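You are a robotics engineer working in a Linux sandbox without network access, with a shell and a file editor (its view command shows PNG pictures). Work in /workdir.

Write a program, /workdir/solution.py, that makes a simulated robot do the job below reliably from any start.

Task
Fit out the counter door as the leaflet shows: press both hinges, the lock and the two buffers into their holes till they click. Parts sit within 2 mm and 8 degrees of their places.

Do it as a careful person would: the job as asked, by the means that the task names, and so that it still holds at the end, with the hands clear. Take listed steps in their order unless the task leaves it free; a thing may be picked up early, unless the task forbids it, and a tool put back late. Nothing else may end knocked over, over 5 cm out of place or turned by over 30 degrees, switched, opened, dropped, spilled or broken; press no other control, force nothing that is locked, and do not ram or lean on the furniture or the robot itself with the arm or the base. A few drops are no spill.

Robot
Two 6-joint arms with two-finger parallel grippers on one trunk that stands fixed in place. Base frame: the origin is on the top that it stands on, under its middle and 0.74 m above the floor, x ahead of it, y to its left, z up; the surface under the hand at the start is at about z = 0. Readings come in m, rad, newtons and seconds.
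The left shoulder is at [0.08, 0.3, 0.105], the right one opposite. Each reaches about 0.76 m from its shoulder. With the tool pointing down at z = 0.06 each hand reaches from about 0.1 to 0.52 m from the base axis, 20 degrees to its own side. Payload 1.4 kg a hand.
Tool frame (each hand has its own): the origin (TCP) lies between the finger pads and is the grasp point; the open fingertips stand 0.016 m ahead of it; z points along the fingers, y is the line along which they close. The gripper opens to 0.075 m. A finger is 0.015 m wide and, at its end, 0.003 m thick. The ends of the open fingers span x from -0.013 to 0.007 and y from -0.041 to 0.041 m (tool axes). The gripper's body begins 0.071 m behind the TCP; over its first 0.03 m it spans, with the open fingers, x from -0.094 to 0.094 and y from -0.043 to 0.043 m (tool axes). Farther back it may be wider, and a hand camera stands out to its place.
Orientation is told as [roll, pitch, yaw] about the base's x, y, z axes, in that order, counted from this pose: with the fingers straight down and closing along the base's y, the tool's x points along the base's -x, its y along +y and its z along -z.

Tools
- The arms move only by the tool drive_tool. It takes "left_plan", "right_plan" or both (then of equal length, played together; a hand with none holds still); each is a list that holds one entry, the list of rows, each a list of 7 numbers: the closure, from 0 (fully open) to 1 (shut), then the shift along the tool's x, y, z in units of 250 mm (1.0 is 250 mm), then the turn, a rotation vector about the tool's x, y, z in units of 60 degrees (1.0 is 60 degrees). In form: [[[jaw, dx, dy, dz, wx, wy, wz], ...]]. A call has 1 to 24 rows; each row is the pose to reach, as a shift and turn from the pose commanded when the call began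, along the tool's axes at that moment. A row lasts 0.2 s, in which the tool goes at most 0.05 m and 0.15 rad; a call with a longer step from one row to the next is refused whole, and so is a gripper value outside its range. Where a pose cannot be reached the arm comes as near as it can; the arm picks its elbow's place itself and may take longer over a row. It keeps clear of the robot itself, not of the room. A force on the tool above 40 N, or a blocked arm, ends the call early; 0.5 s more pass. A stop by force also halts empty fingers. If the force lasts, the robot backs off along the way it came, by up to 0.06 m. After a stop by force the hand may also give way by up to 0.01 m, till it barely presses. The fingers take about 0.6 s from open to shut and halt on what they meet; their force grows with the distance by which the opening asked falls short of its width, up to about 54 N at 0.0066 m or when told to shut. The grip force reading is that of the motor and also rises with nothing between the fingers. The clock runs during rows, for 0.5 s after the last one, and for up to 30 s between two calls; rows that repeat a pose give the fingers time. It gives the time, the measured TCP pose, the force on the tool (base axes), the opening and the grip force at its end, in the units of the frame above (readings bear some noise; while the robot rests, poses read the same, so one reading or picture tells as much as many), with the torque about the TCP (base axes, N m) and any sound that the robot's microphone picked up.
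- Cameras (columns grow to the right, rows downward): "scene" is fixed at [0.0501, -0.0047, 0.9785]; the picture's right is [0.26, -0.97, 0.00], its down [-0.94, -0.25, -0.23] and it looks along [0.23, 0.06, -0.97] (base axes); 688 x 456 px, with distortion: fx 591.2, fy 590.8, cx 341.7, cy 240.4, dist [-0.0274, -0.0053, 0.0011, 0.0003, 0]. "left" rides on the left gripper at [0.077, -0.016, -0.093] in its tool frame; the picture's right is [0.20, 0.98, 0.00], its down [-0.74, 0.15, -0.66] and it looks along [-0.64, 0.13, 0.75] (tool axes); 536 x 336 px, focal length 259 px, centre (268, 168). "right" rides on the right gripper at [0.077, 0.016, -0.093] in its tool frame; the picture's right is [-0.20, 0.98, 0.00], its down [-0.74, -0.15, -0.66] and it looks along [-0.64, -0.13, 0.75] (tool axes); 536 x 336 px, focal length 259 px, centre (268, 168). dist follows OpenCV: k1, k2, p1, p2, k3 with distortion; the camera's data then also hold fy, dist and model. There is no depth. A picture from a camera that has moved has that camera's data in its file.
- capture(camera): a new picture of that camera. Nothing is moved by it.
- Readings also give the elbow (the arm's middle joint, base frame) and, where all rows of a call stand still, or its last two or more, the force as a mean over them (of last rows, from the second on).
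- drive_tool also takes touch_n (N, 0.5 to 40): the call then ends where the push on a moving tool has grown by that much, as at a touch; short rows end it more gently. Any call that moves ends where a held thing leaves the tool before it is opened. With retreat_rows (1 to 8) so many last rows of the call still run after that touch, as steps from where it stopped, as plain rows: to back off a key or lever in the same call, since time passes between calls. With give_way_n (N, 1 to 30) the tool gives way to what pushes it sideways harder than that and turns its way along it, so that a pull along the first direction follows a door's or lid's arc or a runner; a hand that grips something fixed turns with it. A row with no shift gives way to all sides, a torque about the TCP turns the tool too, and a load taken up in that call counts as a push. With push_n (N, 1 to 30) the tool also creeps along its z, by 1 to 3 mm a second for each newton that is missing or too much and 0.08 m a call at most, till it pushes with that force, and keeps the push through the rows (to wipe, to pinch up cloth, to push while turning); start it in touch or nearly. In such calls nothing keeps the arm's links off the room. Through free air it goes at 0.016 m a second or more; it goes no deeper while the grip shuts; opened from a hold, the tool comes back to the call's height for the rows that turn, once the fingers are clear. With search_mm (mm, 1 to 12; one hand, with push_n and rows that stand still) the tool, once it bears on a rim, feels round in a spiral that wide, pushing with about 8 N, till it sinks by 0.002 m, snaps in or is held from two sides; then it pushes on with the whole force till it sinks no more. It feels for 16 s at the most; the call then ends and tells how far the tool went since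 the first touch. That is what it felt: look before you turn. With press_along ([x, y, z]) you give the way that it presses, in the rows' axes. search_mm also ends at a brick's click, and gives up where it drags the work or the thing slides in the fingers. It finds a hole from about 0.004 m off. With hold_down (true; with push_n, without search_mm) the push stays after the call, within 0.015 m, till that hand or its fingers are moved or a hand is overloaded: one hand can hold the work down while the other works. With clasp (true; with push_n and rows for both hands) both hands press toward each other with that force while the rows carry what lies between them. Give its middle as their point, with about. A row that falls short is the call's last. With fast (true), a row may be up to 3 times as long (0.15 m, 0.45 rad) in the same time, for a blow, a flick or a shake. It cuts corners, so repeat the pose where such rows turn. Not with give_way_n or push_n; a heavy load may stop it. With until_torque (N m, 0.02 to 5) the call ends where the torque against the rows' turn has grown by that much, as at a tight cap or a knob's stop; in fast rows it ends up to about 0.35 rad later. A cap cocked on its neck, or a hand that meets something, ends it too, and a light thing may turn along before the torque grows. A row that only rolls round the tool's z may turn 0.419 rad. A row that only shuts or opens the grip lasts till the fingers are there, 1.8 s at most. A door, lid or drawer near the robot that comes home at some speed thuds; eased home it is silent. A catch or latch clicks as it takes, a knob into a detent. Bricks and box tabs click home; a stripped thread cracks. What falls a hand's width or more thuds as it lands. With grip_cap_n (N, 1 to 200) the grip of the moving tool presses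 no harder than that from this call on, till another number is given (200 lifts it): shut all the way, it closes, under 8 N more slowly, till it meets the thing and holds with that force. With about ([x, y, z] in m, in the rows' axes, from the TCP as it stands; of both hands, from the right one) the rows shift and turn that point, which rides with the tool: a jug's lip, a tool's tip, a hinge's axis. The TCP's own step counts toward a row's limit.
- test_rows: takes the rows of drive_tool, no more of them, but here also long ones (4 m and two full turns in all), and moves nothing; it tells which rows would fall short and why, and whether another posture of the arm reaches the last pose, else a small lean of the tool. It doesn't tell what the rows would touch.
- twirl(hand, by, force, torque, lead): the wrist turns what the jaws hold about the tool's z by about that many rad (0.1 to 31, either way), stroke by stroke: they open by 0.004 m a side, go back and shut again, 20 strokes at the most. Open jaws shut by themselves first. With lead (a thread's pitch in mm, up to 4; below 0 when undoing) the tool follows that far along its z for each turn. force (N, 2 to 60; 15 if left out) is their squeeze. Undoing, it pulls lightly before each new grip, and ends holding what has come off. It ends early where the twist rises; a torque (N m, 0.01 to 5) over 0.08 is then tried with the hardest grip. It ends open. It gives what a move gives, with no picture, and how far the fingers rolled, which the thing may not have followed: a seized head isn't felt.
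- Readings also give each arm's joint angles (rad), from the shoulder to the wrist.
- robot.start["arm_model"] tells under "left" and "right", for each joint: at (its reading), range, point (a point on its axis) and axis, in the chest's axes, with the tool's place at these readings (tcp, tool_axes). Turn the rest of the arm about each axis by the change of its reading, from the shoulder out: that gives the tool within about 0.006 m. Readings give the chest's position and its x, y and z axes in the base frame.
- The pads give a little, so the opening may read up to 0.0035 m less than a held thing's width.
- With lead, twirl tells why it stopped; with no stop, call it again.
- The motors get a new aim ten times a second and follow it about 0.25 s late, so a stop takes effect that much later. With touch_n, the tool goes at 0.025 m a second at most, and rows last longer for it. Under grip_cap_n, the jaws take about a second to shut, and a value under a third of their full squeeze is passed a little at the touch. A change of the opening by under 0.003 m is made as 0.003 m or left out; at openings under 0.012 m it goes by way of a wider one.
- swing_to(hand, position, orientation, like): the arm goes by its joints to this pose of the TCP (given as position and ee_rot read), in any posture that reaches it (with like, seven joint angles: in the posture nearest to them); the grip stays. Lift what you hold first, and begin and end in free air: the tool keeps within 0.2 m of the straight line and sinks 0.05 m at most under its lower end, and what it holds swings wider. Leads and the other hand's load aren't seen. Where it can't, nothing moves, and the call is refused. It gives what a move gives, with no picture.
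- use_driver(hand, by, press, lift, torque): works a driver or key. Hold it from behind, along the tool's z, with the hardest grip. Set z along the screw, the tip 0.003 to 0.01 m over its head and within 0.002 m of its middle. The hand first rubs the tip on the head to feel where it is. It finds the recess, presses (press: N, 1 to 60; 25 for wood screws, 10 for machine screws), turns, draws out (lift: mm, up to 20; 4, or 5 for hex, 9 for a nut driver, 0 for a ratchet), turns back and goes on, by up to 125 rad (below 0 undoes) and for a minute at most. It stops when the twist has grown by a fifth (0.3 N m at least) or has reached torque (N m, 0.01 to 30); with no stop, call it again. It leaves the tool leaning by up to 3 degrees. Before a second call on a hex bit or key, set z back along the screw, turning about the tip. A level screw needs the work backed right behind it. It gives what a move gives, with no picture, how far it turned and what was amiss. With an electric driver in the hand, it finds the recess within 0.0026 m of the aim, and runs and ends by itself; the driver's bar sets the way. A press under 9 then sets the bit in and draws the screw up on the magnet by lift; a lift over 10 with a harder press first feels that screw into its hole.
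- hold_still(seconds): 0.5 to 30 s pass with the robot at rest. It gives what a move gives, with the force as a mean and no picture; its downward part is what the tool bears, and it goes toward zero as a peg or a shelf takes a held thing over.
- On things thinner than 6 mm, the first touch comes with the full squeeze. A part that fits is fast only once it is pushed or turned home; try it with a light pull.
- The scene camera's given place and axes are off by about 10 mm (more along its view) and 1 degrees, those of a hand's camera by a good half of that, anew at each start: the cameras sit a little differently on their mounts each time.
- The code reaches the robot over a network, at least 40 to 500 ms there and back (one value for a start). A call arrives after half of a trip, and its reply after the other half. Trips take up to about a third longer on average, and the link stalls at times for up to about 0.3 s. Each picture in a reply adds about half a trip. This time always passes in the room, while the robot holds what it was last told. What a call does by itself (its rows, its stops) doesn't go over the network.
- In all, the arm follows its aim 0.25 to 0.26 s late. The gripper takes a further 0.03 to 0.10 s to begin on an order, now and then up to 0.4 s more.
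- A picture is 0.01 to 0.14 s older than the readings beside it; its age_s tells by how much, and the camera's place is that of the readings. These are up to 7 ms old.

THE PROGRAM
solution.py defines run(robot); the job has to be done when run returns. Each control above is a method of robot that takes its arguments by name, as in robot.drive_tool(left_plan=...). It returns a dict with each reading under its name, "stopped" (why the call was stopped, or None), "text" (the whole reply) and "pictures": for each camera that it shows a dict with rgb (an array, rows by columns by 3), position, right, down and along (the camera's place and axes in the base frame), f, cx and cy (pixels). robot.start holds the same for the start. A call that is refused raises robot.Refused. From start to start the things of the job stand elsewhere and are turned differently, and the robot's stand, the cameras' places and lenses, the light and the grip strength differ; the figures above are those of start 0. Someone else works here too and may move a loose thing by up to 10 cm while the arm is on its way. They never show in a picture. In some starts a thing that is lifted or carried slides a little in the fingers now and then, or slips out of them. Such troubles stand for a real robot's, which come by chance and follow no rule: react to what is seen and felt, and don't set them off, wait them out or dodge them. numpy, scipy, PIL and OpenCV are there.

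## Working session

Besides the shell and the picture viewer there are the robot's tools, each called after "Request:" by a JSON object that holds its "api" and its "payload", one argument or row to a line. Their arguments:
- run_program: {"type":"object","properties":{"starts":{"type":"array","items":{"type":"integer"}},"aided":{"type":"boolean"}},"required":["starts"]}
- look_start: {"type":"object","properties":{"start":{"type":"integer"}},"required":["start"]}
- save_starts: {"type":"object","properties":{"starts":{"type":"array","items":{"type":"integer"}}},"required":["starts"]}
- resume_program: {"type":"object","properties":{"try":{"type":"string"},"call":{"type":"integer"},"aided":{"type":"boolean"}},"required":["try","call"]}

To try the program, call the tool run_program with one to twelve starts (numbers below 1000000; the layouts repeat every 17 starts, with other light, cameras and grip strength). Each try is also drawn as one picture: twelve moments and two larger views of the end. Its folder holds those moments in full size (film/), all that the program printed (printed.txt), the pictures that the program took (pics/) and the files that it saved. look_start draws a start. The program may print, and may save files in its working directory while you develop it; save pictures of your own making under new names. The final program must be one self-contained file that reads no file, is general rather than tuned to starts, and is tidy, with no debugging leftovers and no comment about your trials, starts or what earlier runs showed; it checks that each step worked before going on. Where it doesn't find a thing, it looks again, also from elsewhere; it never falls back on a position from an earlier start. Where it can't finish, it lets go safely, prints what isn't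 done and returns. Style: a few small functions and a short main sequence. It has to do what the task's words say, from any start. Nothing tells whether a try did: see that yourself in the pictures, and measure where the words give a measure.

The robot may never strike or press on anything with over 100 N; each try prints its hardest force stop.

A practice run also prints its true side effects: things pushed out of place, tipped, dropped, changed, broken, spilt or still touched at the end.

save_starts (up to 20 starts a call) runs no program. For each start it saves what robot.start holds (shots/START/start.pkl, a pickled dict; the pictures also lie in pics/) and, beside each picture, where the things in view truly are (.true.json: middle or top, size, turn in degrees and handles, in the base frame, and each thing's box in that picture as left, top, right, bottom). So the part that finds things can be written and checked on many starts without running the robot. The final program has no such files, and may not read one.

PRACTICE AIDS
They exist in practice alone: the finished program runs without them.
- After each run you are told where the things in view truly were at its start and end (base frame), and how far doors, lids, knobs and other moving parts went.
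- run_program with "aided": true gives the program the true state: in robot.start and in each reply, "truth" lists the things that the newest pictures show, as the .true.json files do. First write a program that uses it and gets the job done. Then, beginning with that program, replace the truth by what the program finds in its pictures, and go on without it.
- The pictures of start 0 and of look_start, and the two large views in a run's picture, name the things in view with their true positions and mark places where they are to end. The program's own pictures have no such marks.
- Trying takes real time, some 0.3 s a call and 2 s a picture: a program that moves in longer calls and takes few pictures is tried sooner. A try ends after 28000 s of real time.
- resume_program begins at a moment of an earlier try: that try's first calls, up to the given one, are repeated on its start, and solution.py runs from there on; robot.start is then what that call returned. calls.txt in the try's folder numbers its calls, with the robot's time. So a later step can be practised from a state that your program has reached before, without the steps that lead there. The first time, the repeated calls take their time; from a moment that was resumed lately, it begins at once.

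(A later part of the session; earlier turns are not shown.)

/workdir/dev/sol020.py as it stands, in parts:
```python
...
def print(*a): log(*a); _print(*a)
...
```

View /workdir/runs/020_start37/film.png

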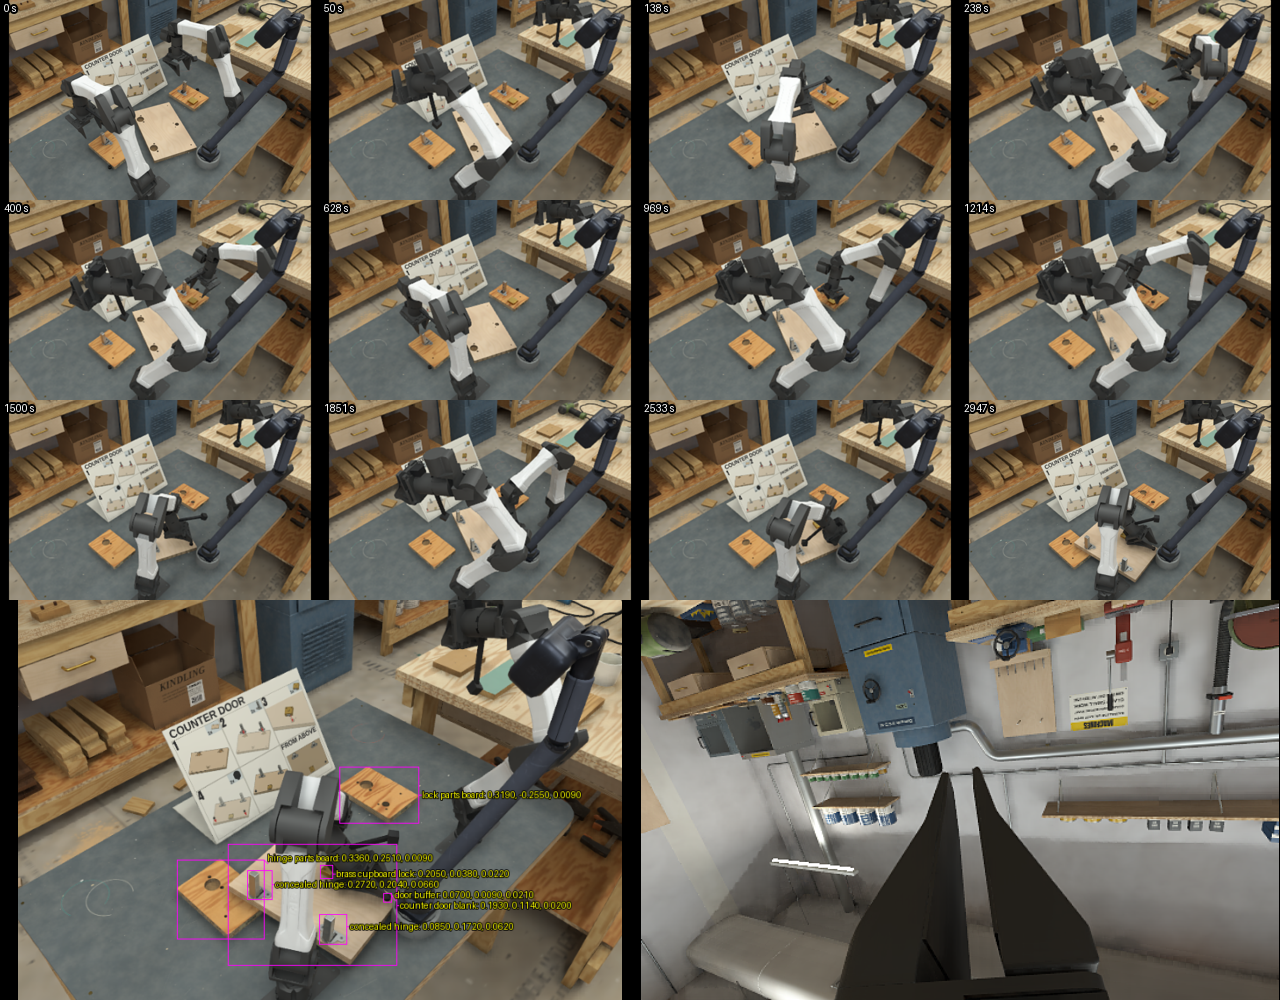

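```bash
cd /workdir; grep -h " press \| firm " runs/020_*/log.txt | cut -c1-120 | awk '{$1="";$2="";print}'; grep -h " bear " runs/020_*/log.txt | awk '{$1="";$2="";print}' | head -50
```

```text
  firm [-2.1 -1.6 -0.1 1.4 -1.2 -0.3] F[-4.4, 0.8, 30.7] heard: snap
  firm [ 4.1 -1. -0.4 0.9 4.8 -0.9] F[1.9, -13.4, 30.4] heard: snap
  firm [ 0.6 -0.9 -0. 0.3 0.8 -1.2] F[-1.7, 0.4, 29.5] heard: snap
  press right 0.0 tilt -20 [ 0.8 -3.5 -0.1 -1.3 -1. -0.7] F[-6.9, -7.0, 27.3] heard: snap
  press right 0.0 tilt -10 [-0.8 -1.3 -0.2 -0.3 1.4 0.6] F[-1.5, -3.5, 29.2] heard: snap
  firm [ 0.8 1. 0.1 -0.8 0.2 -0. ] F[-1.2, 3.4, 29.5] heard: snap
  firm [ 2.9 2. 0.4 -1.2 1.9 -0.9] F[0.9, 6.7, 29.8] heard: snap
  firm [-2.5 1. -1.6 -2.7 0.4 6.8] F[-8.1, -8.3, 29.9]
  press left 0.0 tilt -20 [-0.6 -2.6 0.3 -3.8 1.2 -2.3] F[-9.2, 4.2, 31.0]
  firm [-0.259 0.747 -0.052 -0.368 -0.078 -0.845] F[-2.9, 1.2, 30.1] heard: snap
  press left 0.0 tilt -20 [-2.9 -2.2 0.5 -0.4 1.3 1.2] F[-7.1, 4.2, 29.9] heard: snap
  press left 0.0 tilt 20 [ 0.7 0.6 -1. -1.7 -1.3 -0.9] F[2.1, 10.5, 31.8] heard: snap
  firm [ 1.9 1.4 0. -2.2 1. -0.1] F[-2.0, -2.3, 29.1] heard: snap
  firm [ 2.1 -1.5 0.7 -0.2 0.9 -1. ] F[-1.0, 2.8, 29.1] heard: snap
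  firm [-0. 0.9 0. -0.6 0.4 -0.7] F[1.1, 1.5, 29.9] heard: snap
  press right 0.0 tilt -10 [-0.2 -1.4 0.5 -0.8 0.1 0.5] F[-3.4, -3.2, 31.3] heard: snap
  press left 0.0 tilt -10 [-1.3 -0.5 -0.2 0.2 1.7 3. ] F[-3.9, 2.6, 30.9] heard: snap
  firm [-0.5 -1.7 0.5 1.2 0.1 0.4] F[-4.6, 3.3, 29.0] heard: snap
  firm [ 4.1 -1.1 0.3 0. 3.7 -1.1] F[-3.1, -5.5, 26.4] heard: snap
  firm [ 1.3 -0.1 0.3 0.6 -0.3 -1.6] F[-2.6, -5.8, 28.9] heard: snap
  press right 0.0 tilt -20 [ 0.1 -3.3 -0.1 -1.5 0.7 1.7] F[-9.1, -4.8, 30.0] heard: snap
  press left 0.0 tilt 20 [ 5.3 7.8 0.9 6.6 -20.9 12.5] F[-0.2, -1.2, 0.3] heard: snap | stops so far:
  firm [ 2.1 -1.3 -0.2 0.7 1.7 -0.4] F[0.8, -4.7, 30.2] heard: snap
  firm [-2.6 -2.2 -0.7 0.7 -1.6 -0. ] F[-2.3, 0.9, 28.4] heard: snap
  firm [ 0. -0.5 0.3 0.1 1. -1.2] F[-2.6, 1.8, 28.7] heard: snap
  press right 0.0 tilt -20 [ 1.1 -3.4 -0.3 -1.2 -0. 0.8] F[-9.5, -4.9, 29.5] heard: snap
  firm [-0.7 1. 0.3 -0.4 0.5 0.1] F[-3.4, -2.4, 28.8] heard: snap
  firm [-0.9 2.8 0.5 -1.4 -0.2 0.3] F[-5.0, -1.1, 29.3] heard: snap
  firm [-1.6 0.8 0.1 0.2 -0.7 -2.5] F[0.6, 2.1, 27.2]
  press right 0.0 tilt 20 [-3. 5.3 1.1 -2.3 3.9 1.7] F[10.0, -11.1, 30.1] heard: snap
  press left 0.0 tilt -20 [ 0.1 -3.5 -0.1 0.2 -0.5 0.7] F[-7.6, 6.6, 30.2] heard: snap
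  firm [ 1.7 1. 0.2 -0.5 1. 0.1] F[0.1, -0.8, 30.0] heard: snap
  firm [ 2.8 -2.3 0.2 2.4 3.1 -0.5] F[-1.6, 2.9, 28.8] heard: snap
  firm [ 0.1 0.5 -0.2 -1.1 0.6 -0.5] F[1.0, -1.2, 29.6] heard: snap
  press left 0.0 tilt -20 [-1.2 -1.9 0.3 -1.9 1. 0.2] F[-4.4, 8.0, 30.0] heard: snap
  press right 0.0 tilt -10 [-1.4 -0.3 0.2 -0. 2.4 1.8] F[-2.5, -4.8, 31.1] heard: snap
  firm [-1.1 -0.8 0.4 -0.1 -1. 0.9] F[-3.6, -1.8, 30.2] heard: snap
  firm [-0.6 2.4 0.2 -1.4 -1.4 2.5] F[1.8, 2.7, 29.2]
  press right 0.034 tilt 0 [1.4 3. 0.1 0.6 1.4 0.8] F[-6.1, -2.4, 29.3] heard: snap
  firm [-1.4 -1.2 0.6 0.9 -0.8 -0.6] F[0.7, -0.7, 28.3] heard: pop
  firm [ 0.3 -1.8 -0. 0.8 0.2 -0.3] F[-3.5, -6.0, 30.9]
  press left 0.0 tilt -20 [ 1. -2.5 -0.1 -0.6 0.9 -0.7] F[-8.5, 4.2, 31.4] heard: snap
  firm [-1.5 0.2 0.9 0.1 -1.7 -0.1] F[-1.7, -0.9, 29.8] heard: snap
  firm [ 2. 1.4 0.2 -1.5 0.4 -1.3] F[3.0, 4.8, 28.5] heard: snap
  firm [-2.2 0. 0.4 0.7 -1.1 -1.4] F[-4.3, -5.2, 28.5]
  press left 0.0 tilt -20 [ 0.3 -1.8 -0. 0.1 0. 0.8] F[-5.9, 6.3, 32.2] heard: snap
  press right 0.0 tilt -20 [-3.1 -2.9 0.6 -1.3 2.7 0.9] F[-8.4, -3.5, 27.8] heard: snap
  firm [-0.4 -1.2 -0.1 0.7 0.2 0. ] F[1.9, -1.1, 29.8] heard: snap
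  firm [-1.2 1.7 -0.4 -1.4 -1. 0.5] F[-3.0, 1.0, 30.5] heard: snap
  firm [-1.6 -0.9 0.1 -0.8 -0. -1.5] F[-4.5, -0.9, 29.3] heard: snap
  press left 0.0 tilt -20 [-0.1 -3.7 0.1 -1.8 0.6 1.4] F[-8.1, 5.1, 30.2] heard: snap
  press right 0.0 tilt -10 [-3.2 0. 0.1 0.8 2.7 2.5] F[-6.9, -1.4, 29.3]
  press right 0.0 tilt -20 [ 2.2 -2.6 -0.5 -3.1 -2.9 0. ] F[-8.7, -4.2, 31.2] heard: snap
  firm [ 2.5 1.8 0. -2.3 1.3 -0.6] F[-1.7, -4.2, 28.1] heard: snap
  firm [ 2. -1.2 0. 1.6 1.7 -0.2] F[2.0, -1.1, 29.5] heard: snap
  firm [-1.6 1.9 0. -0.6 0.2 -1. ] F[6.6, 1.4, 28.7]
  press right 0.0 tilt -20 [ 0.1 -1.8 -0.1 -1. -0. -0.8] F[-5.2, -7.7, 30.2] heard: snap
  press left 0.0 tilt -10 [-1.2 -0.4 -0. -0.5 0.9 1.9] F[-4.7, 3.0, 30.8] heard: snap
  firm [-3.4 -1.3 -0.4 1.6 -3. -0.4] F[-3.2, 4.8, 29.6] heard: snap
  firm [ 2. -1.5 0.1 2.1 2.3 -0.4] F[0.5, -2.9, 30.2] heard: snap
  firm [ 0.5 -0.4 0.3 0.6 0.9 -0.6] F[-1.1, -4.4, 30.3] heard: snap
  press right 0.0 tilt -20 [ 0.4 -3.4 -0.3 -0.9 0.3 -0.5] F[-8.5, -4.9, 30.6] heard: snap
  press left 0.0 tilt -20 [-0.5 -1. 0. -0.4 0.8 -1.9] F[0.3, -2.6, 8.4]
  press right 0.0 tilt 20 [ 0.5 0.5 -0.6 -1.7 -0.8 -0.3] F[-5.7, 8.0, 30.5] heard: snap
  bear [-0. 1.1 0.8 0.8 -0.1 0. ] [-0.4, -1.2, 5.1]
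  bear [0. 1.5 1.1 3. 1. 0.1] [-0.4, -0.9, 5.5]
  bear [ 0.062 0.553 0.698 0.088 -0.695 0.082] [0.7, 0.1, 3.9]
  bear [-0.1 1.8 1.2 1.9 -4.7 0.1] [-0.8, 0.2, 6.7]
  bear [ 0. 0.3 1. -1.2 4.2 0. ] [1.2, -1.0, 5.9]
  bear [-0. 0.6 0.7 1. -0.3 -0.2] [0.5, 0.1, 4.9]
  bear [-0.1 1.8 1.4 0.3 -1.6 -0.3] [-0.1, -0.8, 7.4]
  bear [ 0.1 0.6 1. 0.9 -2. -0.9] [1.5, -1.2, 4.0]
  bear [ 0.1 1. 1.1 -0.5 2.6 -0. ] [-0.1, -1.0, 6.5]
  bear [0.1 0.1 0.4 1.2 0.1 0.2] [1.0, -0.3, 1.9]
  bear [-0. 1.5 1.2 0.1 3.9 -0.2] [1.1, 1.3, 7.0]
  bear [-0.1 0.3 0.2 -4.5 2.5 -0.2] [0.2, 0.9, 5.8]
  bear [0. 1.3 1.3 0.5 0.1 0.2] [-0.3, -0.1, 6.2]
  bear [ 0. 1.5 1.2 0.5 -0.4 -0.1] [-1.0, 1.0, 6.2]
  bear [ 0.13 0.788 0.665 0.533 0.898 -0.056] [0.4, 0.5, 3.7]
  bear [ 0. 0.9 0.6 -1.1 4.2 -0.2] [-1.2, -0.8, 6.4]
  bear [-0.2 0.6 0.7 -1.1 -4.2 0.4] [-0.8, 1.1, 6.6]
  bear [-0.008 0.563 0.643 0.802 0.084 0.229] [-0.3, -0.7, 2.9]
  bear [0. 2.6 1. 1.4 0.2 0. ] [-0.3, -0.7, 6.0]
  bear [-0.1 2.2 2. 0.9 -0. -1. ] [-0.7, -0.8, 7.5]
  bear [0.1 2. 1.7 1.1 0.2 0.1] [-1.9, -2.2, 5.0]
  bear [-0. 0.1 0.9 2.1 0.3 -0. ] [0.5, 1.5, 3.3]
  bear [-0.3 1.5 0.9 0.7 4. -0.2] [-1.0, 1.3, 8.7]
  bear [-0.1 0.8 0.8 -3. -3.8 0. ] [0.2, -1.0, 6.3]
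  bear [0.1 1.4 1.4 0.5 2.3 0.1] [-0.3, -1.5, 7.8]
  bear [ 0.1 2.1 0.7 1.7 2.4 -1. ] [-0.8, -1.3, 6.6]
  bear [-0. 1.2 0.9 1. 0. -0. ] [-1.1, -1.0, 4.9]
  bear [-0. 2.2 0.7 0.9 -0.3 0. ] [-0.5, 1.0, 5.3]
  bear [ 0.2 0.1 0.5 0.1 -1. 0.2] [0.1, 0.4, 2.0]
  bear [ 0.1 1.3 1.1 0. -4.1 0. ] [2.1, 0.6, 5.2]
  bear [ 0.065 0.35 0.767 0.712 0.008 -0.081] [-1.0, -0.5, 3.3]
  bear [0.1 1.4 1. 0.6 0.1 0.2] [-1.1, -0.2, 6.8]
  bear [ 0.1 0.8 0.5 -1.1 -0.5 0.1] [2.0, 1.9, 3.6]
  bear [-0. 1. 1. -0.5 -4.3 0.1] [-0.2, 0.2, 6.2]
  bear [-0.2 1.8 0.7 1.5 -4.2 0.1] [-1.6, 0.1, 6.0]
  bear [ 0.032 0.747 0.887 0.616 -0.146 0.259] [2.0, -0.4, 2.9]
  bear [-0. 2.1 0.9 1.1 -0.1 -0.1] [-1.5, 0.7, 7.5]
  bear [-0.075 0.653 0.435 -0.221 0.888 -0.091] [0.7, 0.9, 3.3]
  bear [ 0.1 0.4 0.5 1.3 -4. 0.5] [-0.9, -2.7, 1.0]
  bear [-0.1 0.4 0.2 -2.5 3.3 -0.3] [-1.4, 1.2, 3.0]
  bear [-0.1 -0. 0.3 1. -0.3 -0.1] [0.2, -0.5, 1.4]
  bear [-0.1 1. 0.9 -0.3 -1. -0.2] [1.0, -0.1, 5.4]
  bear [ 0.049 0.881 0.424 -0.674 0.816 0.2 ] [0.3, 0.9, 2.5]
  bear [-0.1 1.1 0.8 -0.3 1.4 -0. ] [-1.1, 0.3, 4.2]
  bear [ 0. 1. 0.8 0. -4.1 -0.2] [0.0, -1.2, 4.9]
  bear [-0.122 0.649 0.778 0.637 0.203 0.103] [1.3, -0.5, 5.0]
  bear [-0.1 1.6 1.5 0.3 -1.3 0.2] [-0.7, -0.2, 6.1]
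  bear [ 0. 1.5 1.6 0.5 -1.5 -0.7] [-0.4, -0.7, 8.3]
  bear [ 0. 1. 1.3 0.6 -1.4 -0.1] [-0.1, -0.1, 4.7]
  bear [-0.1 1.1 0.7 1.7 0.1 -0. ] [-0.2, 0.0, 2.0]
```

```bash
cd /workdir; for s in 34 35 36 38 39 40 41 42 43 45 49; do echo "== $s"; grep -h "pick\|gauge\| hop\|sunk\|again\|afresh\|new grip\|home" runs/020_start$s/log.txt | head -70 | python -c "
import sys,re
out=[]
for l in sys.stdin:
    w=l.split()[2:]
    if w[0]=='pick': out.append('\n'+l.split()[0]+' '+w[1][0]+w[2][0]+' '+w[4]+' '+w[6]+'/'+w[7])
    elif w[0] in('gauge','hop','sunk'): v=re.findall(r'-?[\d.]+',l.split('[')[1].split(']')[0]); out.append(w[0][0]+'%.1f'%float(v[2]))
    elif w[0]=='home?': out.append('H'+w[1][0])
    else: out.append('<'+' '.join(w[2:7])+'>')
print(' '.join(out))"; done
```

```text
== 34

216 hl 2.2 -15/-15 g-0.4 h-7.0 s-10.6 HT 
255 hr 4.1 -30/-30 g-1.0 h-6.2 s-10.9 HT 
302 lr 2.5 -0/0 g-1.3 h-7.4 s-15.4 HT 
343 bl 15.4 -50/39 g3.8 h-5.0 s-8.1 HT 
394 br 24.4 11/93 <the fingers did not get> 
414 bl 24.3 17/-135 <stopped in row 22 (left> 
467 bl 21.5 38/-142 
495 br 10.6 -56/35 g-0.3 h-4.5 s-5.9 HT
== 35

152 hl 2.3 -15/-15 g1.2 h-6.3 s-10.1 HT 
194 hl 4.0 -30/-30 g0.9 h-0.8 s-1.3 s-10.3 HT 
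237 ll 7.2 15/15 <the lock slipped out> 
262 ll 8.9 12/15 <stopped in row 5 (left> 
310 ll 4.6 -37/15 g8.2 h-0.3 h-0.2 h-0.4 h-7.2 s-8.2 
382 ll 4.6 -13/-15 g0.4 h-7.1 s-15.2 HT 
421 bl 22.7 -16/84 
448 bl 12.1 -50/39 g-0.1 h-1.5 s-5.9 HT 
496 br 21.9 -29/60 
527 bl 18.3 1/-90 
556 bl 10.9 -56/35 g-1.0 h-6.0 s-6.5 HT
== 36

167 hr 2.5 -15/-15 g0.4 h-7.0 s-10.7 HT 
209 hl 2.6 -15/-15 g0.9 h-9.6 s-11.7 HT 
252 lr 3.1 0/0 g-0.5 h-7.9 s-15.7 HT 
295 bl 19.0 1/-90 
325 br 9.4 -54/35 g0.8 h-5.7 s-6.9 HT 
371 br 20.8 -14/86 
483 bl 11.7 -55/35 g1.8 h-5.1 s-6.7 HT
== 38

205 hr 2.5 -15/-15 g-0.3 h-7.3 s-10.6 HT 
245 hl 2.9 -15/-15 g-0.4 h-9.7 s-11.5 HT 
286 lr 2.3 0/0 g-0.9 h-6.9 s-15.2 HT 
328 bl 20.3 0/90 
355 br 12.4 -51/39 g4.0 h-4.8 s-10.6 HT 
407 bl 24.7 15/-75 <no free way for the> 
422 bl 24.3 -45/45 <no free way for the> 
436 bl 26.8 15/-75 <no free way for the> 
453 bl 22.1 -34/-99 <no free way for the> 
469 bl 22.4 -21/88 <no free way for the> 
483 bl 23.0 -38/88 <no free way for the> 
497 bl 24.0 -43/45 <no free way for the> 
513 bl 26.7 -33/60 <no free way for the> 
529 bl 28.1 -33/60 <no free way for the> 
544 bl 28.9 16/-75 <no free way for the> 
559 bl 27.2 -44/45 <no free way for the> 
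574 bl 23.8 -24/72 <no free way for the> <a buffer would not go> 
772 bl 24.3 -24/85 <no free way for the> 
786 bl 24.2 -20/-100 <no free way for the> 
800 bl 28.3 -44/45 <no free way for the> 
813 bl 24.7 -44/87 <no free way for the> 
826 bl 25.1 -34/68 <no free way for the> 
840 bl 29.0 -15/105 <no free way for the> 
853 bl 28.4 -15/-90 <no free way for the> 
868 bl 25.3 -25/-95 <no free way for the> 
881 bl 25.8 -44/68 <no free way for the> 
895 bl 25.8 13/92 <no free way for the> 
908 bl 26.2 -21/68 <a pose was out of> 
931 bl 26.6 -30/90 <no free way for the>
== 39

221 hr 1.7 -15/-15 g1.1 h-6.7 s-10.4 HT 
259 hl 10.6 -15/-15 
292 hr 2.4 -15/-15 g-0.4 h-7.8 s-10.6 HT 
332 lr 6.3 -0/0 g0.5 h-7.8 s-17.1 HT 
375 bl 19.0 1/90 
406 bl 10.0 -55/35 g1.2 h-3.1 s-4.1 HT 
459 br 21.0 -1/-90 
489 bl 11.5 -55/35 g0.5 h-2.1 s-5.2 HT
== 40

158 hr 2.6 -15/-15 g0.9 h-3.0 s-10.3 HT 
200 hl 2.8 -15/-15 g-0.3 h-9.5 s-11.5 HT 
245 lr 2.9 0/0 g-0.6 h-8.9 s-15.4 HT 
288 bl 17.9 -1/90 
319 bl 10.4 -54/35 g0.2 h-1.4 s-7.1 HT 
368 br 19.1 1/-90 
399 br 10.6 -55/35 g4.7 h-4.1 s-6.8 HT
== 41

160 hr 1.9 -15/-15 g-1.0 h-3.4 s-9.9 HT 
200 hl 2.6 0/0 g-3.3 h-7.1 s-9.7 HT 
252 lr 2.9 0/0 g0.4 h-8.5 s-16.7 HT 
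291 br 3.5 -0/0 g-0.6 h-5.4 s-7.8 HT 
326 bl 21.0 29/-60 
359 bl 10.6 -54/35 g4.0 h-3.2 s-8.5 HT
== 42

232 hr 2.0 -15/-15 g-0.3 h-6.4 s-10.7 HT 
272 hl 3.7 0/0 g-1.1 h-0.8 s-1.2 s-1.3 h-0.6 h-6.5 s-11.1 HT 
333 lr 3.0 -15/-15 g0.2 h-7.9 s-16.7 HT 
378 bl 17.9 1/90 
404 bl 10.9 -54/35 g3.1 h-4.2 s-6.1 HT 
452 br 26.2 1/90 <the fingers met something> 
475 br 28.0 0/90 <the fingers met something> 
496 br 29.8 0/90 <the fingers met something> 
515 br 24.1 -4/95 
543 br 21.4 0/-90 
572 bl 12.6 -55/35 <the buffer is not where> 
587 bl 14.0 -53/35 g1.5 h-3.4 s-9.7 HT
== 43

165 hr 2.2 0/0 g0.5 h-0.8 s-1.3 s-1.1 h-6.0 s-10.4 HT 
209 hl 2.3 -15/-15 g-0.6 h-7.6 s-10.5 HT 
250 lr 2.9 -15/-15 g0.8 h-7.8 s-16.1 HT 
293 bl 4.8 -25/15 g3.8 h0.1 h-0.1 h-0.0 h-0.1 h-0.0 h0.1 h-0.4 h-0.1 h-0.2 h0.1 h0.0 h-0.3 h-0.1 h-0.2 h-0.6 <the door is not where> 
549 bl 8.1 -46/15 g-0.0 h-6.3 s-8.3 HT 
599 br 21.3 -10/120 
630 br 19.2 -31/60 
659 br 11.3 -55/35 g3.5 h-2.4 s-4.6 
710 bl 28.5 39/-142 
742 bl 20.1 -29/60 
791 br 12.4 -57/35 g3.4 h-0.3 h-0.3 h-1.1 s-8.8 HT
== 45

174 hr 2.7 -15/-15 g-0.1 h-9.8 s-11.0 HT 
216 hl 3.2 -0/0 g1.6 h-8.6 s-10.9 HT 
258 lr 5.0 15/15 g-0.1 h-6.7 s-16.7 HT 
302 br 20.3 -1/90 
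331 br 10.2 -54/35 g0.2 h-5.7 s-7.5 HT <no grip reaches the buffer> 
479 bl 20.8 30/-60 
511 bl 10.1 -55/35 g3.2 h-5.5 s-6.7 HT
== 49

175 hl 2.6 -15/-15 g0.9 h-5.0 s-11.1 HT 
213 hr 16.9 -46/45 
244 hr 2.6 -15/-15 g1.4 h-7.6 s-10.5 HT 
283 lr 1.9 -4/0 g1.1 h-6.7 s-14.7 HT 
325 bl 19.7 -0/90 
358 br 13.2 -46/45 g2.1 h-5.1 s-6.7 HT 
404 br 21.0 -13/-93 
431 br 13.0 -51/39 g2.7 h-5.0 s-5.4 HT
```

```bash
cd /workdir; ls; ls src dev; wc -l src/*; cat dev/build.sh
```

```text
__pycache__
dev
pics
runs
shots
solution.py
src
start0
v
dev:
base.py
build.sh
cal.pkl
cal.py
cal0.py
cal2.py
cal9.pkl
calls.py
col.py
crop.py
door_geo.py
e1.py
e10.py
e11.py
e2.py
e3.py
e4.py
e5.py
e6.py
e7.py
e8.py
e9.py
fing.pkl
fits.py
kin.py
lib.py
mont.py
pics.py
reach.py
replay.py
sol018.py
sol020.py
src_019
t1.py
t10.py
t11.py
t12.py
t13.py
t14.py
t15.py
t16.py
t17.py
t18.py
t19.py
t2.py
t20.py
t21.py
t22.py
t23.py
t24.py
t25.py
t26.py
t27.py
t28.py
t29.py
t3.py
t30.py
t31.py
t32.py
t33.py
t34.py
t35.py
t36.py
t37.py
t38.py
t39.py
t4.py
t40.py
t5.py
t6.py
t7.py
t8.py
t9.py
truthworld.py
wrap.py

src:
10_geometry.py
20_shapes.py
30_vision.py
40_arm.py
50_bench.py
60_survey.py
62_find.py
65_survey.py
70_plan.py
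75_parts.py
80_handle.py
90_main.py
  120 src/10_geometry.py
  133 src/20_shapes.py
  160 src/30_vision.py
  253 src/40_arm.py
  206 src/50_bench.py
   52 src/60_survey.py
   90 src/62_find.py
   73 src/65_survey.py
  194 src/70_plan.py
  112 src/75_parts.py
  222 src/80_handle.py
  113 src/90_main.py
 1728 total
#!/bin/bash
# usage: build.sh [dev files...]  (none: final)
cd /workdir
for f in src/[0-9]*.py; do cat $f; echo; echo; done | sed -e :a -e '/^\n*$/{$d;N;ba' -e '}' > solution.py
if [ $# = 0 ]; then sed -i '/#dev$/d' solution.py; fi
for f in "$@"; do echo; echo; cat dev/$f; done >> solution.py
python -m py_compile solution.py && wc -l solution.py
```

```bash
cd /workdir; cat src/90_main* src/80_handle*
```

```text
# ---------------------------------------------------------------- the job

def spot_of(bench, part):
    """The spot of the door in whose hole the part stands, pressed home or not; else None."""
    for spot in part.kind.spots:
        off = inv(bench.door.pose @ spot) @ part.pose
        if (norm(off[:2, 3]) < 6 * MM and off[2, 3] < 0.7 * part.kind.depth and off[2, 2] > np.cos(20 * DEG)
                and (len(part.kind.spins) > 1 or off[0, 0] > np.cos(15 * DEG))):
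            return spot
    return None


def next_plan(bench, kind):
    """The cheapest first step of the cheapest way to share out the loose parts among the free holes."""
    taken = [part.spot[:3, 3] for part in bench.kin(kind) if part.spot is not None]
    free = [spot for spot in kind.spots if all(norm(spot[:3, 3] - place) > 0.01 for place in taken)]
    plans = [[Plan(bench, part, spot) for spot in free] for part in bench.kin(kind) if part.spot is None]
    shares = [[row[k] for row, k in zip(plans, order)] for order in permutations(range(len(free)), len(plans))]
    return min(min(shares, key=lambda share: sum(min(plan.cost, 99) for plan in share)), key=lambda plan: plan.cost)


def bring(bench, plan):
    """Take a part and press it into its hole, or else put it down where it can be gripped better."""
    part, clicks, arm = plan.part, bench.clicks, pick(bench, plan)
    seat = plan.seat_for(arm)
    try:
        if seat is not None:
            insert(bench, arm, seat)
    except Trouble as trouble:
        if not arm.holds:
            raise
        print(f"Taking a new grip: {trouble}")
    if arm.load:
        lay(bench, arm, plan.rest_for(arm))
    elif bench.clicks == clicks:
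        press(bench, part)


def check(bench, part, clicked):
    """A part is home when it has clicked and the pictures show it in its place.

    One that stays silent under three presses counts as home if it is flush, and is taken out again if not.
    """
    if clicked and part.spot is not None:
        part.pose = bench.door.pose @ part.spot
        views = close_views(bench, part.centre, part)
        part.home = agreement(views, part.shape, part.pose, bench.blockers(part), 2.5)[0] > 0.35
        log("  home?", part.home, agreement(views, part.shape, part.pose, bench.blockers(part), 2.5), fit=(views, part.shape, part.pose, bench.blockers(part)))  #dev
    if not part.home:
        find_again(bench, part)
        part.spot = spot_of(bench, part)
        flush = (part.pose - bench.door.pose)[2, 3] < 1.5 * MM
        part.home = part.spot is not None and (clicked or flush and part.presses >= 3)
    if not part.home and part.presses >= 3:
        part.spot, part.presses = None, 0


def back_off(bench):
    """Put down what the hands hold, and lift them clear."""
    for arm in bench.arms:
        if arm.load:
            set_down(bench, arm)
        elif arm.tool()[2, 3] < 0.12:
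            arm.set_jaws(max(arm.opening, 0.03))
            rise(arm, 0.05)


def fit(bench, kind):
    """Fit all parts of a kind, step by step from wherever a part has got to."""
    for part in bench.kin(kind):
        part.spot = spot_of(bench, part)
    steps = 4 + 5 * len(kind.spots)
    while not all(part.home for part in bench.kin(kind)):
        steps -= 1
        if steps < 0:
            raise Lost(f"a {kind.name} would not go home")
        standing = [part for part in bench.kin(kind) if part.spot is not None and not part.home]
        plan = None if standing else next_plan(bench, kind)
        part, clicks = plan.part if plan else standing[0], bench.clicks
        try:
            bring(bench, plan) if plan else press(bench, part)
        except Trouble as trouble:
            print(f"Trying again: {trouble}")
            back_off(bench)
        check(bench, part, bench.clicks > clicks)
        for arm in bench.arms if part.home else ():
            arm.tried.clear()


def withdraw(bench):
    back_off(bench)
    for arm in bench.arms:
        with suppress(Trouble):
            bench.park(arm)


def run(robot):
    bench = Bench(robot)
    for _ in range(4):
        try:
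            survey(bench)
            find_parts(bench)
            for kind in KINDS:
                fit(bench, kind)
            break
        except (Lost, Trouble) as trouble:
            print(f"Looking afresh: {trouble}")
        finally:
            withdraw(bench)
    for kind in KINDS:
        missing = len(kind.spots) - sum(part.home for part in bench.kin(kind))
        if missing:
            print(f"Not done: {missing} {kind.name}(s) not pressed home")
# ---------------------------------------------------------------- taking, placing and pressing

SIGHT = pose(about(Y, -40 * DEG))
SPIRAL = [0.8 * MM * np.sqrt(k) * about(Z, 2.4 * k) @ X for k in range(16)]


def go_above(bench, arm, tool, height):
    """Travel to over a tool pose, as near to this height as the arm allows."""
    q = arm.solve(raised(tool, np.linspace(height, 0, 12)))
    arm.tried.append(np.nan_to_num(q[-1]))
    if not (slack(q) > -0.08).any():
        raise Trouble("a pose was out of reach")
    bench.park(bench.other(arm))
    bench.travel(arm, np.clip(q[np.argmax(slack(q) > -0.08)], LOW + 0.02, HIGH - 0.02))


def rise(arm, height):
    arm.slide(raised(arm.tool(), height), step=0.005)


def descend(arm, tool):
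    """Come down to a pose, ready to stop at a touch; the joints' friction may pass for one."""
    for _ in range(2):
        if not arm.slide(tool, step=0.005, touch_n=8) or (arm.tool() - tool)[2, 3] < 6 * MM:
            return
    raise Trouble("the fingers met something")


def clearance(part, tool):
    """How far a tool has to rise for its fingertips to clear the part's top."""
    return carry(part.pose, part.shape.corners)[:, 2].max() - carry(tool, FINGERS[1].skin)[:, 2].min()


def push(arm):
    """Press straight down, firmly enough for a part to click home."""
    here, below = arm.plain(arm.solve(raised(arm.tool(), np.array([0, -5 * MM]))))
    down = np.nan_to_num(unit((inv(here) @ below)[:3, 3])) - 0.01 * arm.tool()[2, :3]
    arm.play([arm.aim] * 20, push_n=30, press_along=down.tolist())


def see_part(bench, part, view):
    """Fit a part that should lie about where it was found."""
    blockers = bench.blockers(part)
    if agreement([view], part.shape, part.pose, blockers)[1] > 25:
        shifts = lattice(span(5 * MM, MM), span(5 * MM, MM), [0]) @ view.camera[:3, :3].T
        score, T = best_fit([view], part.shape, [part.pose[None]], shifts, spread_of([0.2, 0.2, 1.5], [1, 1, 0.2]), blockers)
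        log("  see part %.2f" % score, (T - part.pose)[:3, 3] / MM, fit=([view], part.shape, T, blockers))  #dev
        if score < 0.35:
            raise Trouble(f"the {part.name} is not where it was")
        part.pose = T


def see_in_hand(bench, arm, view):
    """Fit the held part: as it was gripped, unless it clearly has sunk between the pads or shifted some other way."""
    part, tool, blockers = arm.load, arm.tool(), bench.blockers(arm.load)
    if not arm.holds:
        raise Trouble(f"the {part.name} slipped out")
    sight, gripped = tool @ SIGHT, (tool @ part.grasp)[None]
    fits = [best_fit([view], part.shape, [gripped], shifts, spread_of(0.2, [1, 0.5, 0.15]), blockers, frame=sight)
            for shifts in (np.outer(span(1.5 * MM, 0.5 * MM), sight[:3, 0]), np.outer(np.arange(2.5, 14, 0.5) * MM, -Z))]
    turned = tool @ pose(about(Y, span(45 * DEG, 3 * DEG))) @ part.grasp
    slides = lattice(span(14 * MM, MM), [0], span(14 * MM, MM)) @ tool[:3, :3].T
    fits.append(best_fit([view], part.shape, [turned], slides, spread_of([0.5, 2, 0.5], [2, 0.5, 2]), blockers, frame=tool))
    best = np.argmax([max(score, 0.22) - doubt for (score, _), doubt in zip(fits, (0, 0.08, 0.22))])
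    part.pose = fits[best][1]
    log("  in hand", best, np.array([s for s, _ in fits]), untwist(inv(tool) @ part.pose @ inv(part.grasp)) / spread_of(1, 1), arm.width, fit=([view], part.shape, part.pose, blockers))  #dev
    part.in_hand = inv(tool) @ part.pose
    if best:
        part.grasp = part.in_hand


def see_hole(bench, view, spot):
    """The pose of a hole of the door as this view has it, which takes up what is left of the arm's errors."""
    blockers, hole = [solid for part in bench.parts for solid in part.solids(MM)], bench.door.pose @ spot
    T = refine([view], DOOR, bench.door.pose, spread_of([0.2, 0.2, 2], [4, 4, 0.7]), blockers, pose(at=hole[:3, 3]),
               (10, 7, 5, 3, 2, 1.5))
    score, count = agreement([view], DOOR, T, blockers)
    log("  door %.2f %d" % (score, count), (T @ spot - hole)[:3, 3] / MM, fit=([view], DOOR, T, blockers))  #dev
    if score < 0.35 and count > 30 and unit(view.eye - hole[:3, 3])[2] > 0.45:
        raise Lost("the door is not where it was")
    return T @ spot


def pick(bench, plan):
    """Take a part and lift it clear; gives the arm that holds it."""
    part, (arm, hold, opening) = plan.part, plan.first_grip()
    log("pick", part.name, arm.hand, "cost %.1f" % plan.cost, "tilts %.0f %.0f" % tuple(np.arccos(-T[2, 2]) / DEG * np.sign(T[2, 0]) for T in (part.pose @ hold, hold)), "%.3f" % opening)  #dev
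    arm.set_jaws(opening)
    go_above(bench, arm, part.pose @ hold, clearance(part, part.pose @ hold) + 12 * MM)
    see_part(bench, part, bench.snap(arm))
    tool = part.pose @ hold
    descend(arm, tool)
    arm.settle(tool, 1.1 * MM)
    log("  there", untwist(inv(tool) @ arm.tool()) / spread_of(1, 1), arm.reply[arm.hand + "_ft_force"])  #dev
    if norm((arm.tool() - tool)[:3, 3]) > 4 * MM:
        raise Trouble(f"the fingers did not get round the {part.name}")
    arm.set_jaws(0)
    if not arm.holds:
        raise Trouble(f"the fingers missed the {part.name}")
    part.grasp = part.in_hand = inv(arm.tool()) @ part.pose
    part.grasp[1, 3], arm.load = inv(hold)[1, 3], part
    arm.sync()
    rise(arm, 0.032)
    see_in_hand(bench, arm, bench.snap(arm))
    return arm


def let_go(arm):
    """Open the fingers and lift them clear of the part."""
    part, arm.load = arm.load, None
    arm.set_jaws(arm.width + 0.01)
    rise(arm, np.clip(clearance(part, arm.tool()), 0, 0.06) + 0.02)


def set_down(bench, arm):
    """Lower the held part on to what is under it, and let go."""
    part = arm.load
    if arm.holds:
        corners = carry(arm.tool() @ part.in_hand, part.shape.corners)
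        arm.slide(raised(arm.tool(), min((bench.ground(corners) - corners[:, 2]).max() - MM, 0)), step=0.005, touch_n=5)
    part.pose = arm.tool() @ part.in_hand
    let_go(arm)


def lay(bench, arm, rest):
    """Put the held part down where it can be gripped better."""
    log("  lay", rest[:3, 3], "tilt %.0f" % (np.arccos(rest[2, 2]) / DEG))  #dev
    go_above(bench, arm, rest @ inv(arm.load.in_hand), 0.02)
    see_in_hand(bench, arm, bench.snap(arm))
    set_down(bench, arm)


def look_at_fit(bench, arm, spot):
    """The pose of the hole under the held part, from a picture that shows both."""
    view = bench.snap(arm)
    see_in_hand(bench, arm, view)
    hole = see_hole(bench, view, spot)
    log("  fit", untwist(inv(hole) @ arm.load.pose) / spread_of(1, 1))  #dev
    return hole


def gauge(arm, hole):
    """Touch down beside the hole, which tells how far off the held part is; gives the height of that touch."""
    part = arm.load
    tool = hole @ inv(part.in_hand)
    tool = pose(at=10 * MM * unit(tool[:3, 0] * [1, 1, 0]) + part.kind.depth * Z) @ tool
    arm.settle(raised(tool, 7 * MM), 2 * MM)
    for drop in (1, 5, 9, 13):
        if arm.sink(raised(tool, -drop * MM)) > 4 * MM:
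            break
    error = (arm.tool() @ part.in_hand - hole)[2, 3] - part.kind.depth
    sight = unit((arm.tool() @ arm.mount - hole)[:3, 3])
    shift = -error * np.r_[sight[:2] * sight[2] / (sight[2] ** 2 + 0.1), 1]
    log("  gauge", shift / MM, drop, arm.reply[arm.hand + "_ft_force"])  #dev
    part.grasp = part.in_hand = inv(arm.tool()) @ pose(at=shift) @ arm.tool() @ part.in_hand
    return (arm.tool() @ part.grasp)[2, 3]


def hop(arm, target, rim):
    """Let the held part down on a place, and coax it on if it dips; gives how far it has sunk below the rim."""
    part = arm.load
    tool = target @ inv(part.in_hand)
    tool = raised(tool, rim - (tool @ part.grasp)[2, 3])
    arm.settle(raised(tool, 2.5 * MM), 0.7 * MM)
    arm.sink(raised(tool, -7 * MM))
    log("  hop", (arm.tool() - tool)[:3, 3] / MM, arm.reply[arm.hand + "_ft_force"])  #dev
    for sway, enough in ((0, part.kind.depth), (4 * DEG, part.kind.started)):
        here = arm.tool() @ part.grasp
        if 0.7 * MM < rim - here[2, 3] < enough:
            twists = arm.nearby(spun(here, sway * np.sin(np.arange(1, 21) * np.pi / 10)) @ inv(part.grasp))
            arm.bear_down(8, twists - twists[-1])
            log("   sunk", (arm.tool() - tool)[:3, 3] / MM)  #dev
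    return rim - (arm.tool() @ part.grasp)[2, 3]


def feel_in(bench, arm, spot):
    """Hop round the hole with the held part until it sinks in; gives how far it has."""
    part, gauged = arm.load, None
    for aside in SPIRAL:
        hole = look_at_fit(bench, arm, spot)
        if part.grasp is not gauged:
            rim, gauged = gauge(arm, hole), part.grasp
            rise(arm, 5 * MM)
            hole = look_at_fit(bench, arm, spot)
        against_drift = arm.tool()[:3, :3] @ unit(WRIST_IN_TOOL) * [MM, MM, 0]
        sunk = hop(arm, pose(at=aside + against_drift) @ hole, rim)
        arm.sync()
        if sunk > part.kind.started:
            return sunk
        rise(arm, sunk + 5 * MM)
    raise Trouble(f"the {part.name} did not find its hole")


def insert(bench, arm, seat):
    """Put the held part into its hole, and push it on if the fingers leave room and the wrist is over it."""
    part, spot = arm.load, inv(bench.door.pose) @ seat
    go_above(bench, arm, seat @ inv(part.in_hand), part.kind.depth + 0.018)
    proud = part.kind.depth - feel_in(bench, arm, spot)
    if carry(inv(part.in_hand), FINGERS[1].skin)[:, 2].min() > 0 and arm.tool()[2, :3] @ unit(WRIST_IN_TOOL) > 0.82:
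        push(arm)
        proud = (arm.tool() @ part.grasp - seat)[2, 3]
        log("  firm", untwist(inv(seat) @ arm.tool() @ part.in_hand) / spread_of(1, 1), said(arm))  #dev
    part.pose, part.spot = raised(seat, proud), spot
    let_go(arm)


def press(bench, part):
    """Press a part that stands in its hole with the fingertips."""
    proud = max((part.pose - bench.door.pose)[2, 3], 2 * MM)
    part.pose = raised(bench.door.pose @ part.spot, proud)
    arm, hold, opening = fingertips_on(bench, part)
    arm.set_jaws(opening)
    go_above(bench, arm, part.pose @ hold, max(clearance(part, part.pose @ hold), 0) + 0.016)
    view = bench.snap(arm)
    see_part(bench, part, view)
    tool = raised(see_hole(bench, view, part.spot), proud) @ hold
    descend(arm, raised(tool, 4 * MM))
    arm.settle(raised(tool, 4 * MM), 1.2 * MM)
    push(arm)
    part.presses += 1
    log("  press", arm.hand, opening, "tilt %.0f" % (np.arccos(-hold[2, 2]) / DEG * np.sign(hold[2, 0])), untwist(inv(tool) @ arm.tool()) / spread_of(1, 1), said(arm))  #dev
    rise(arm, clearance(part, arm.tool()) + 0.025)
```

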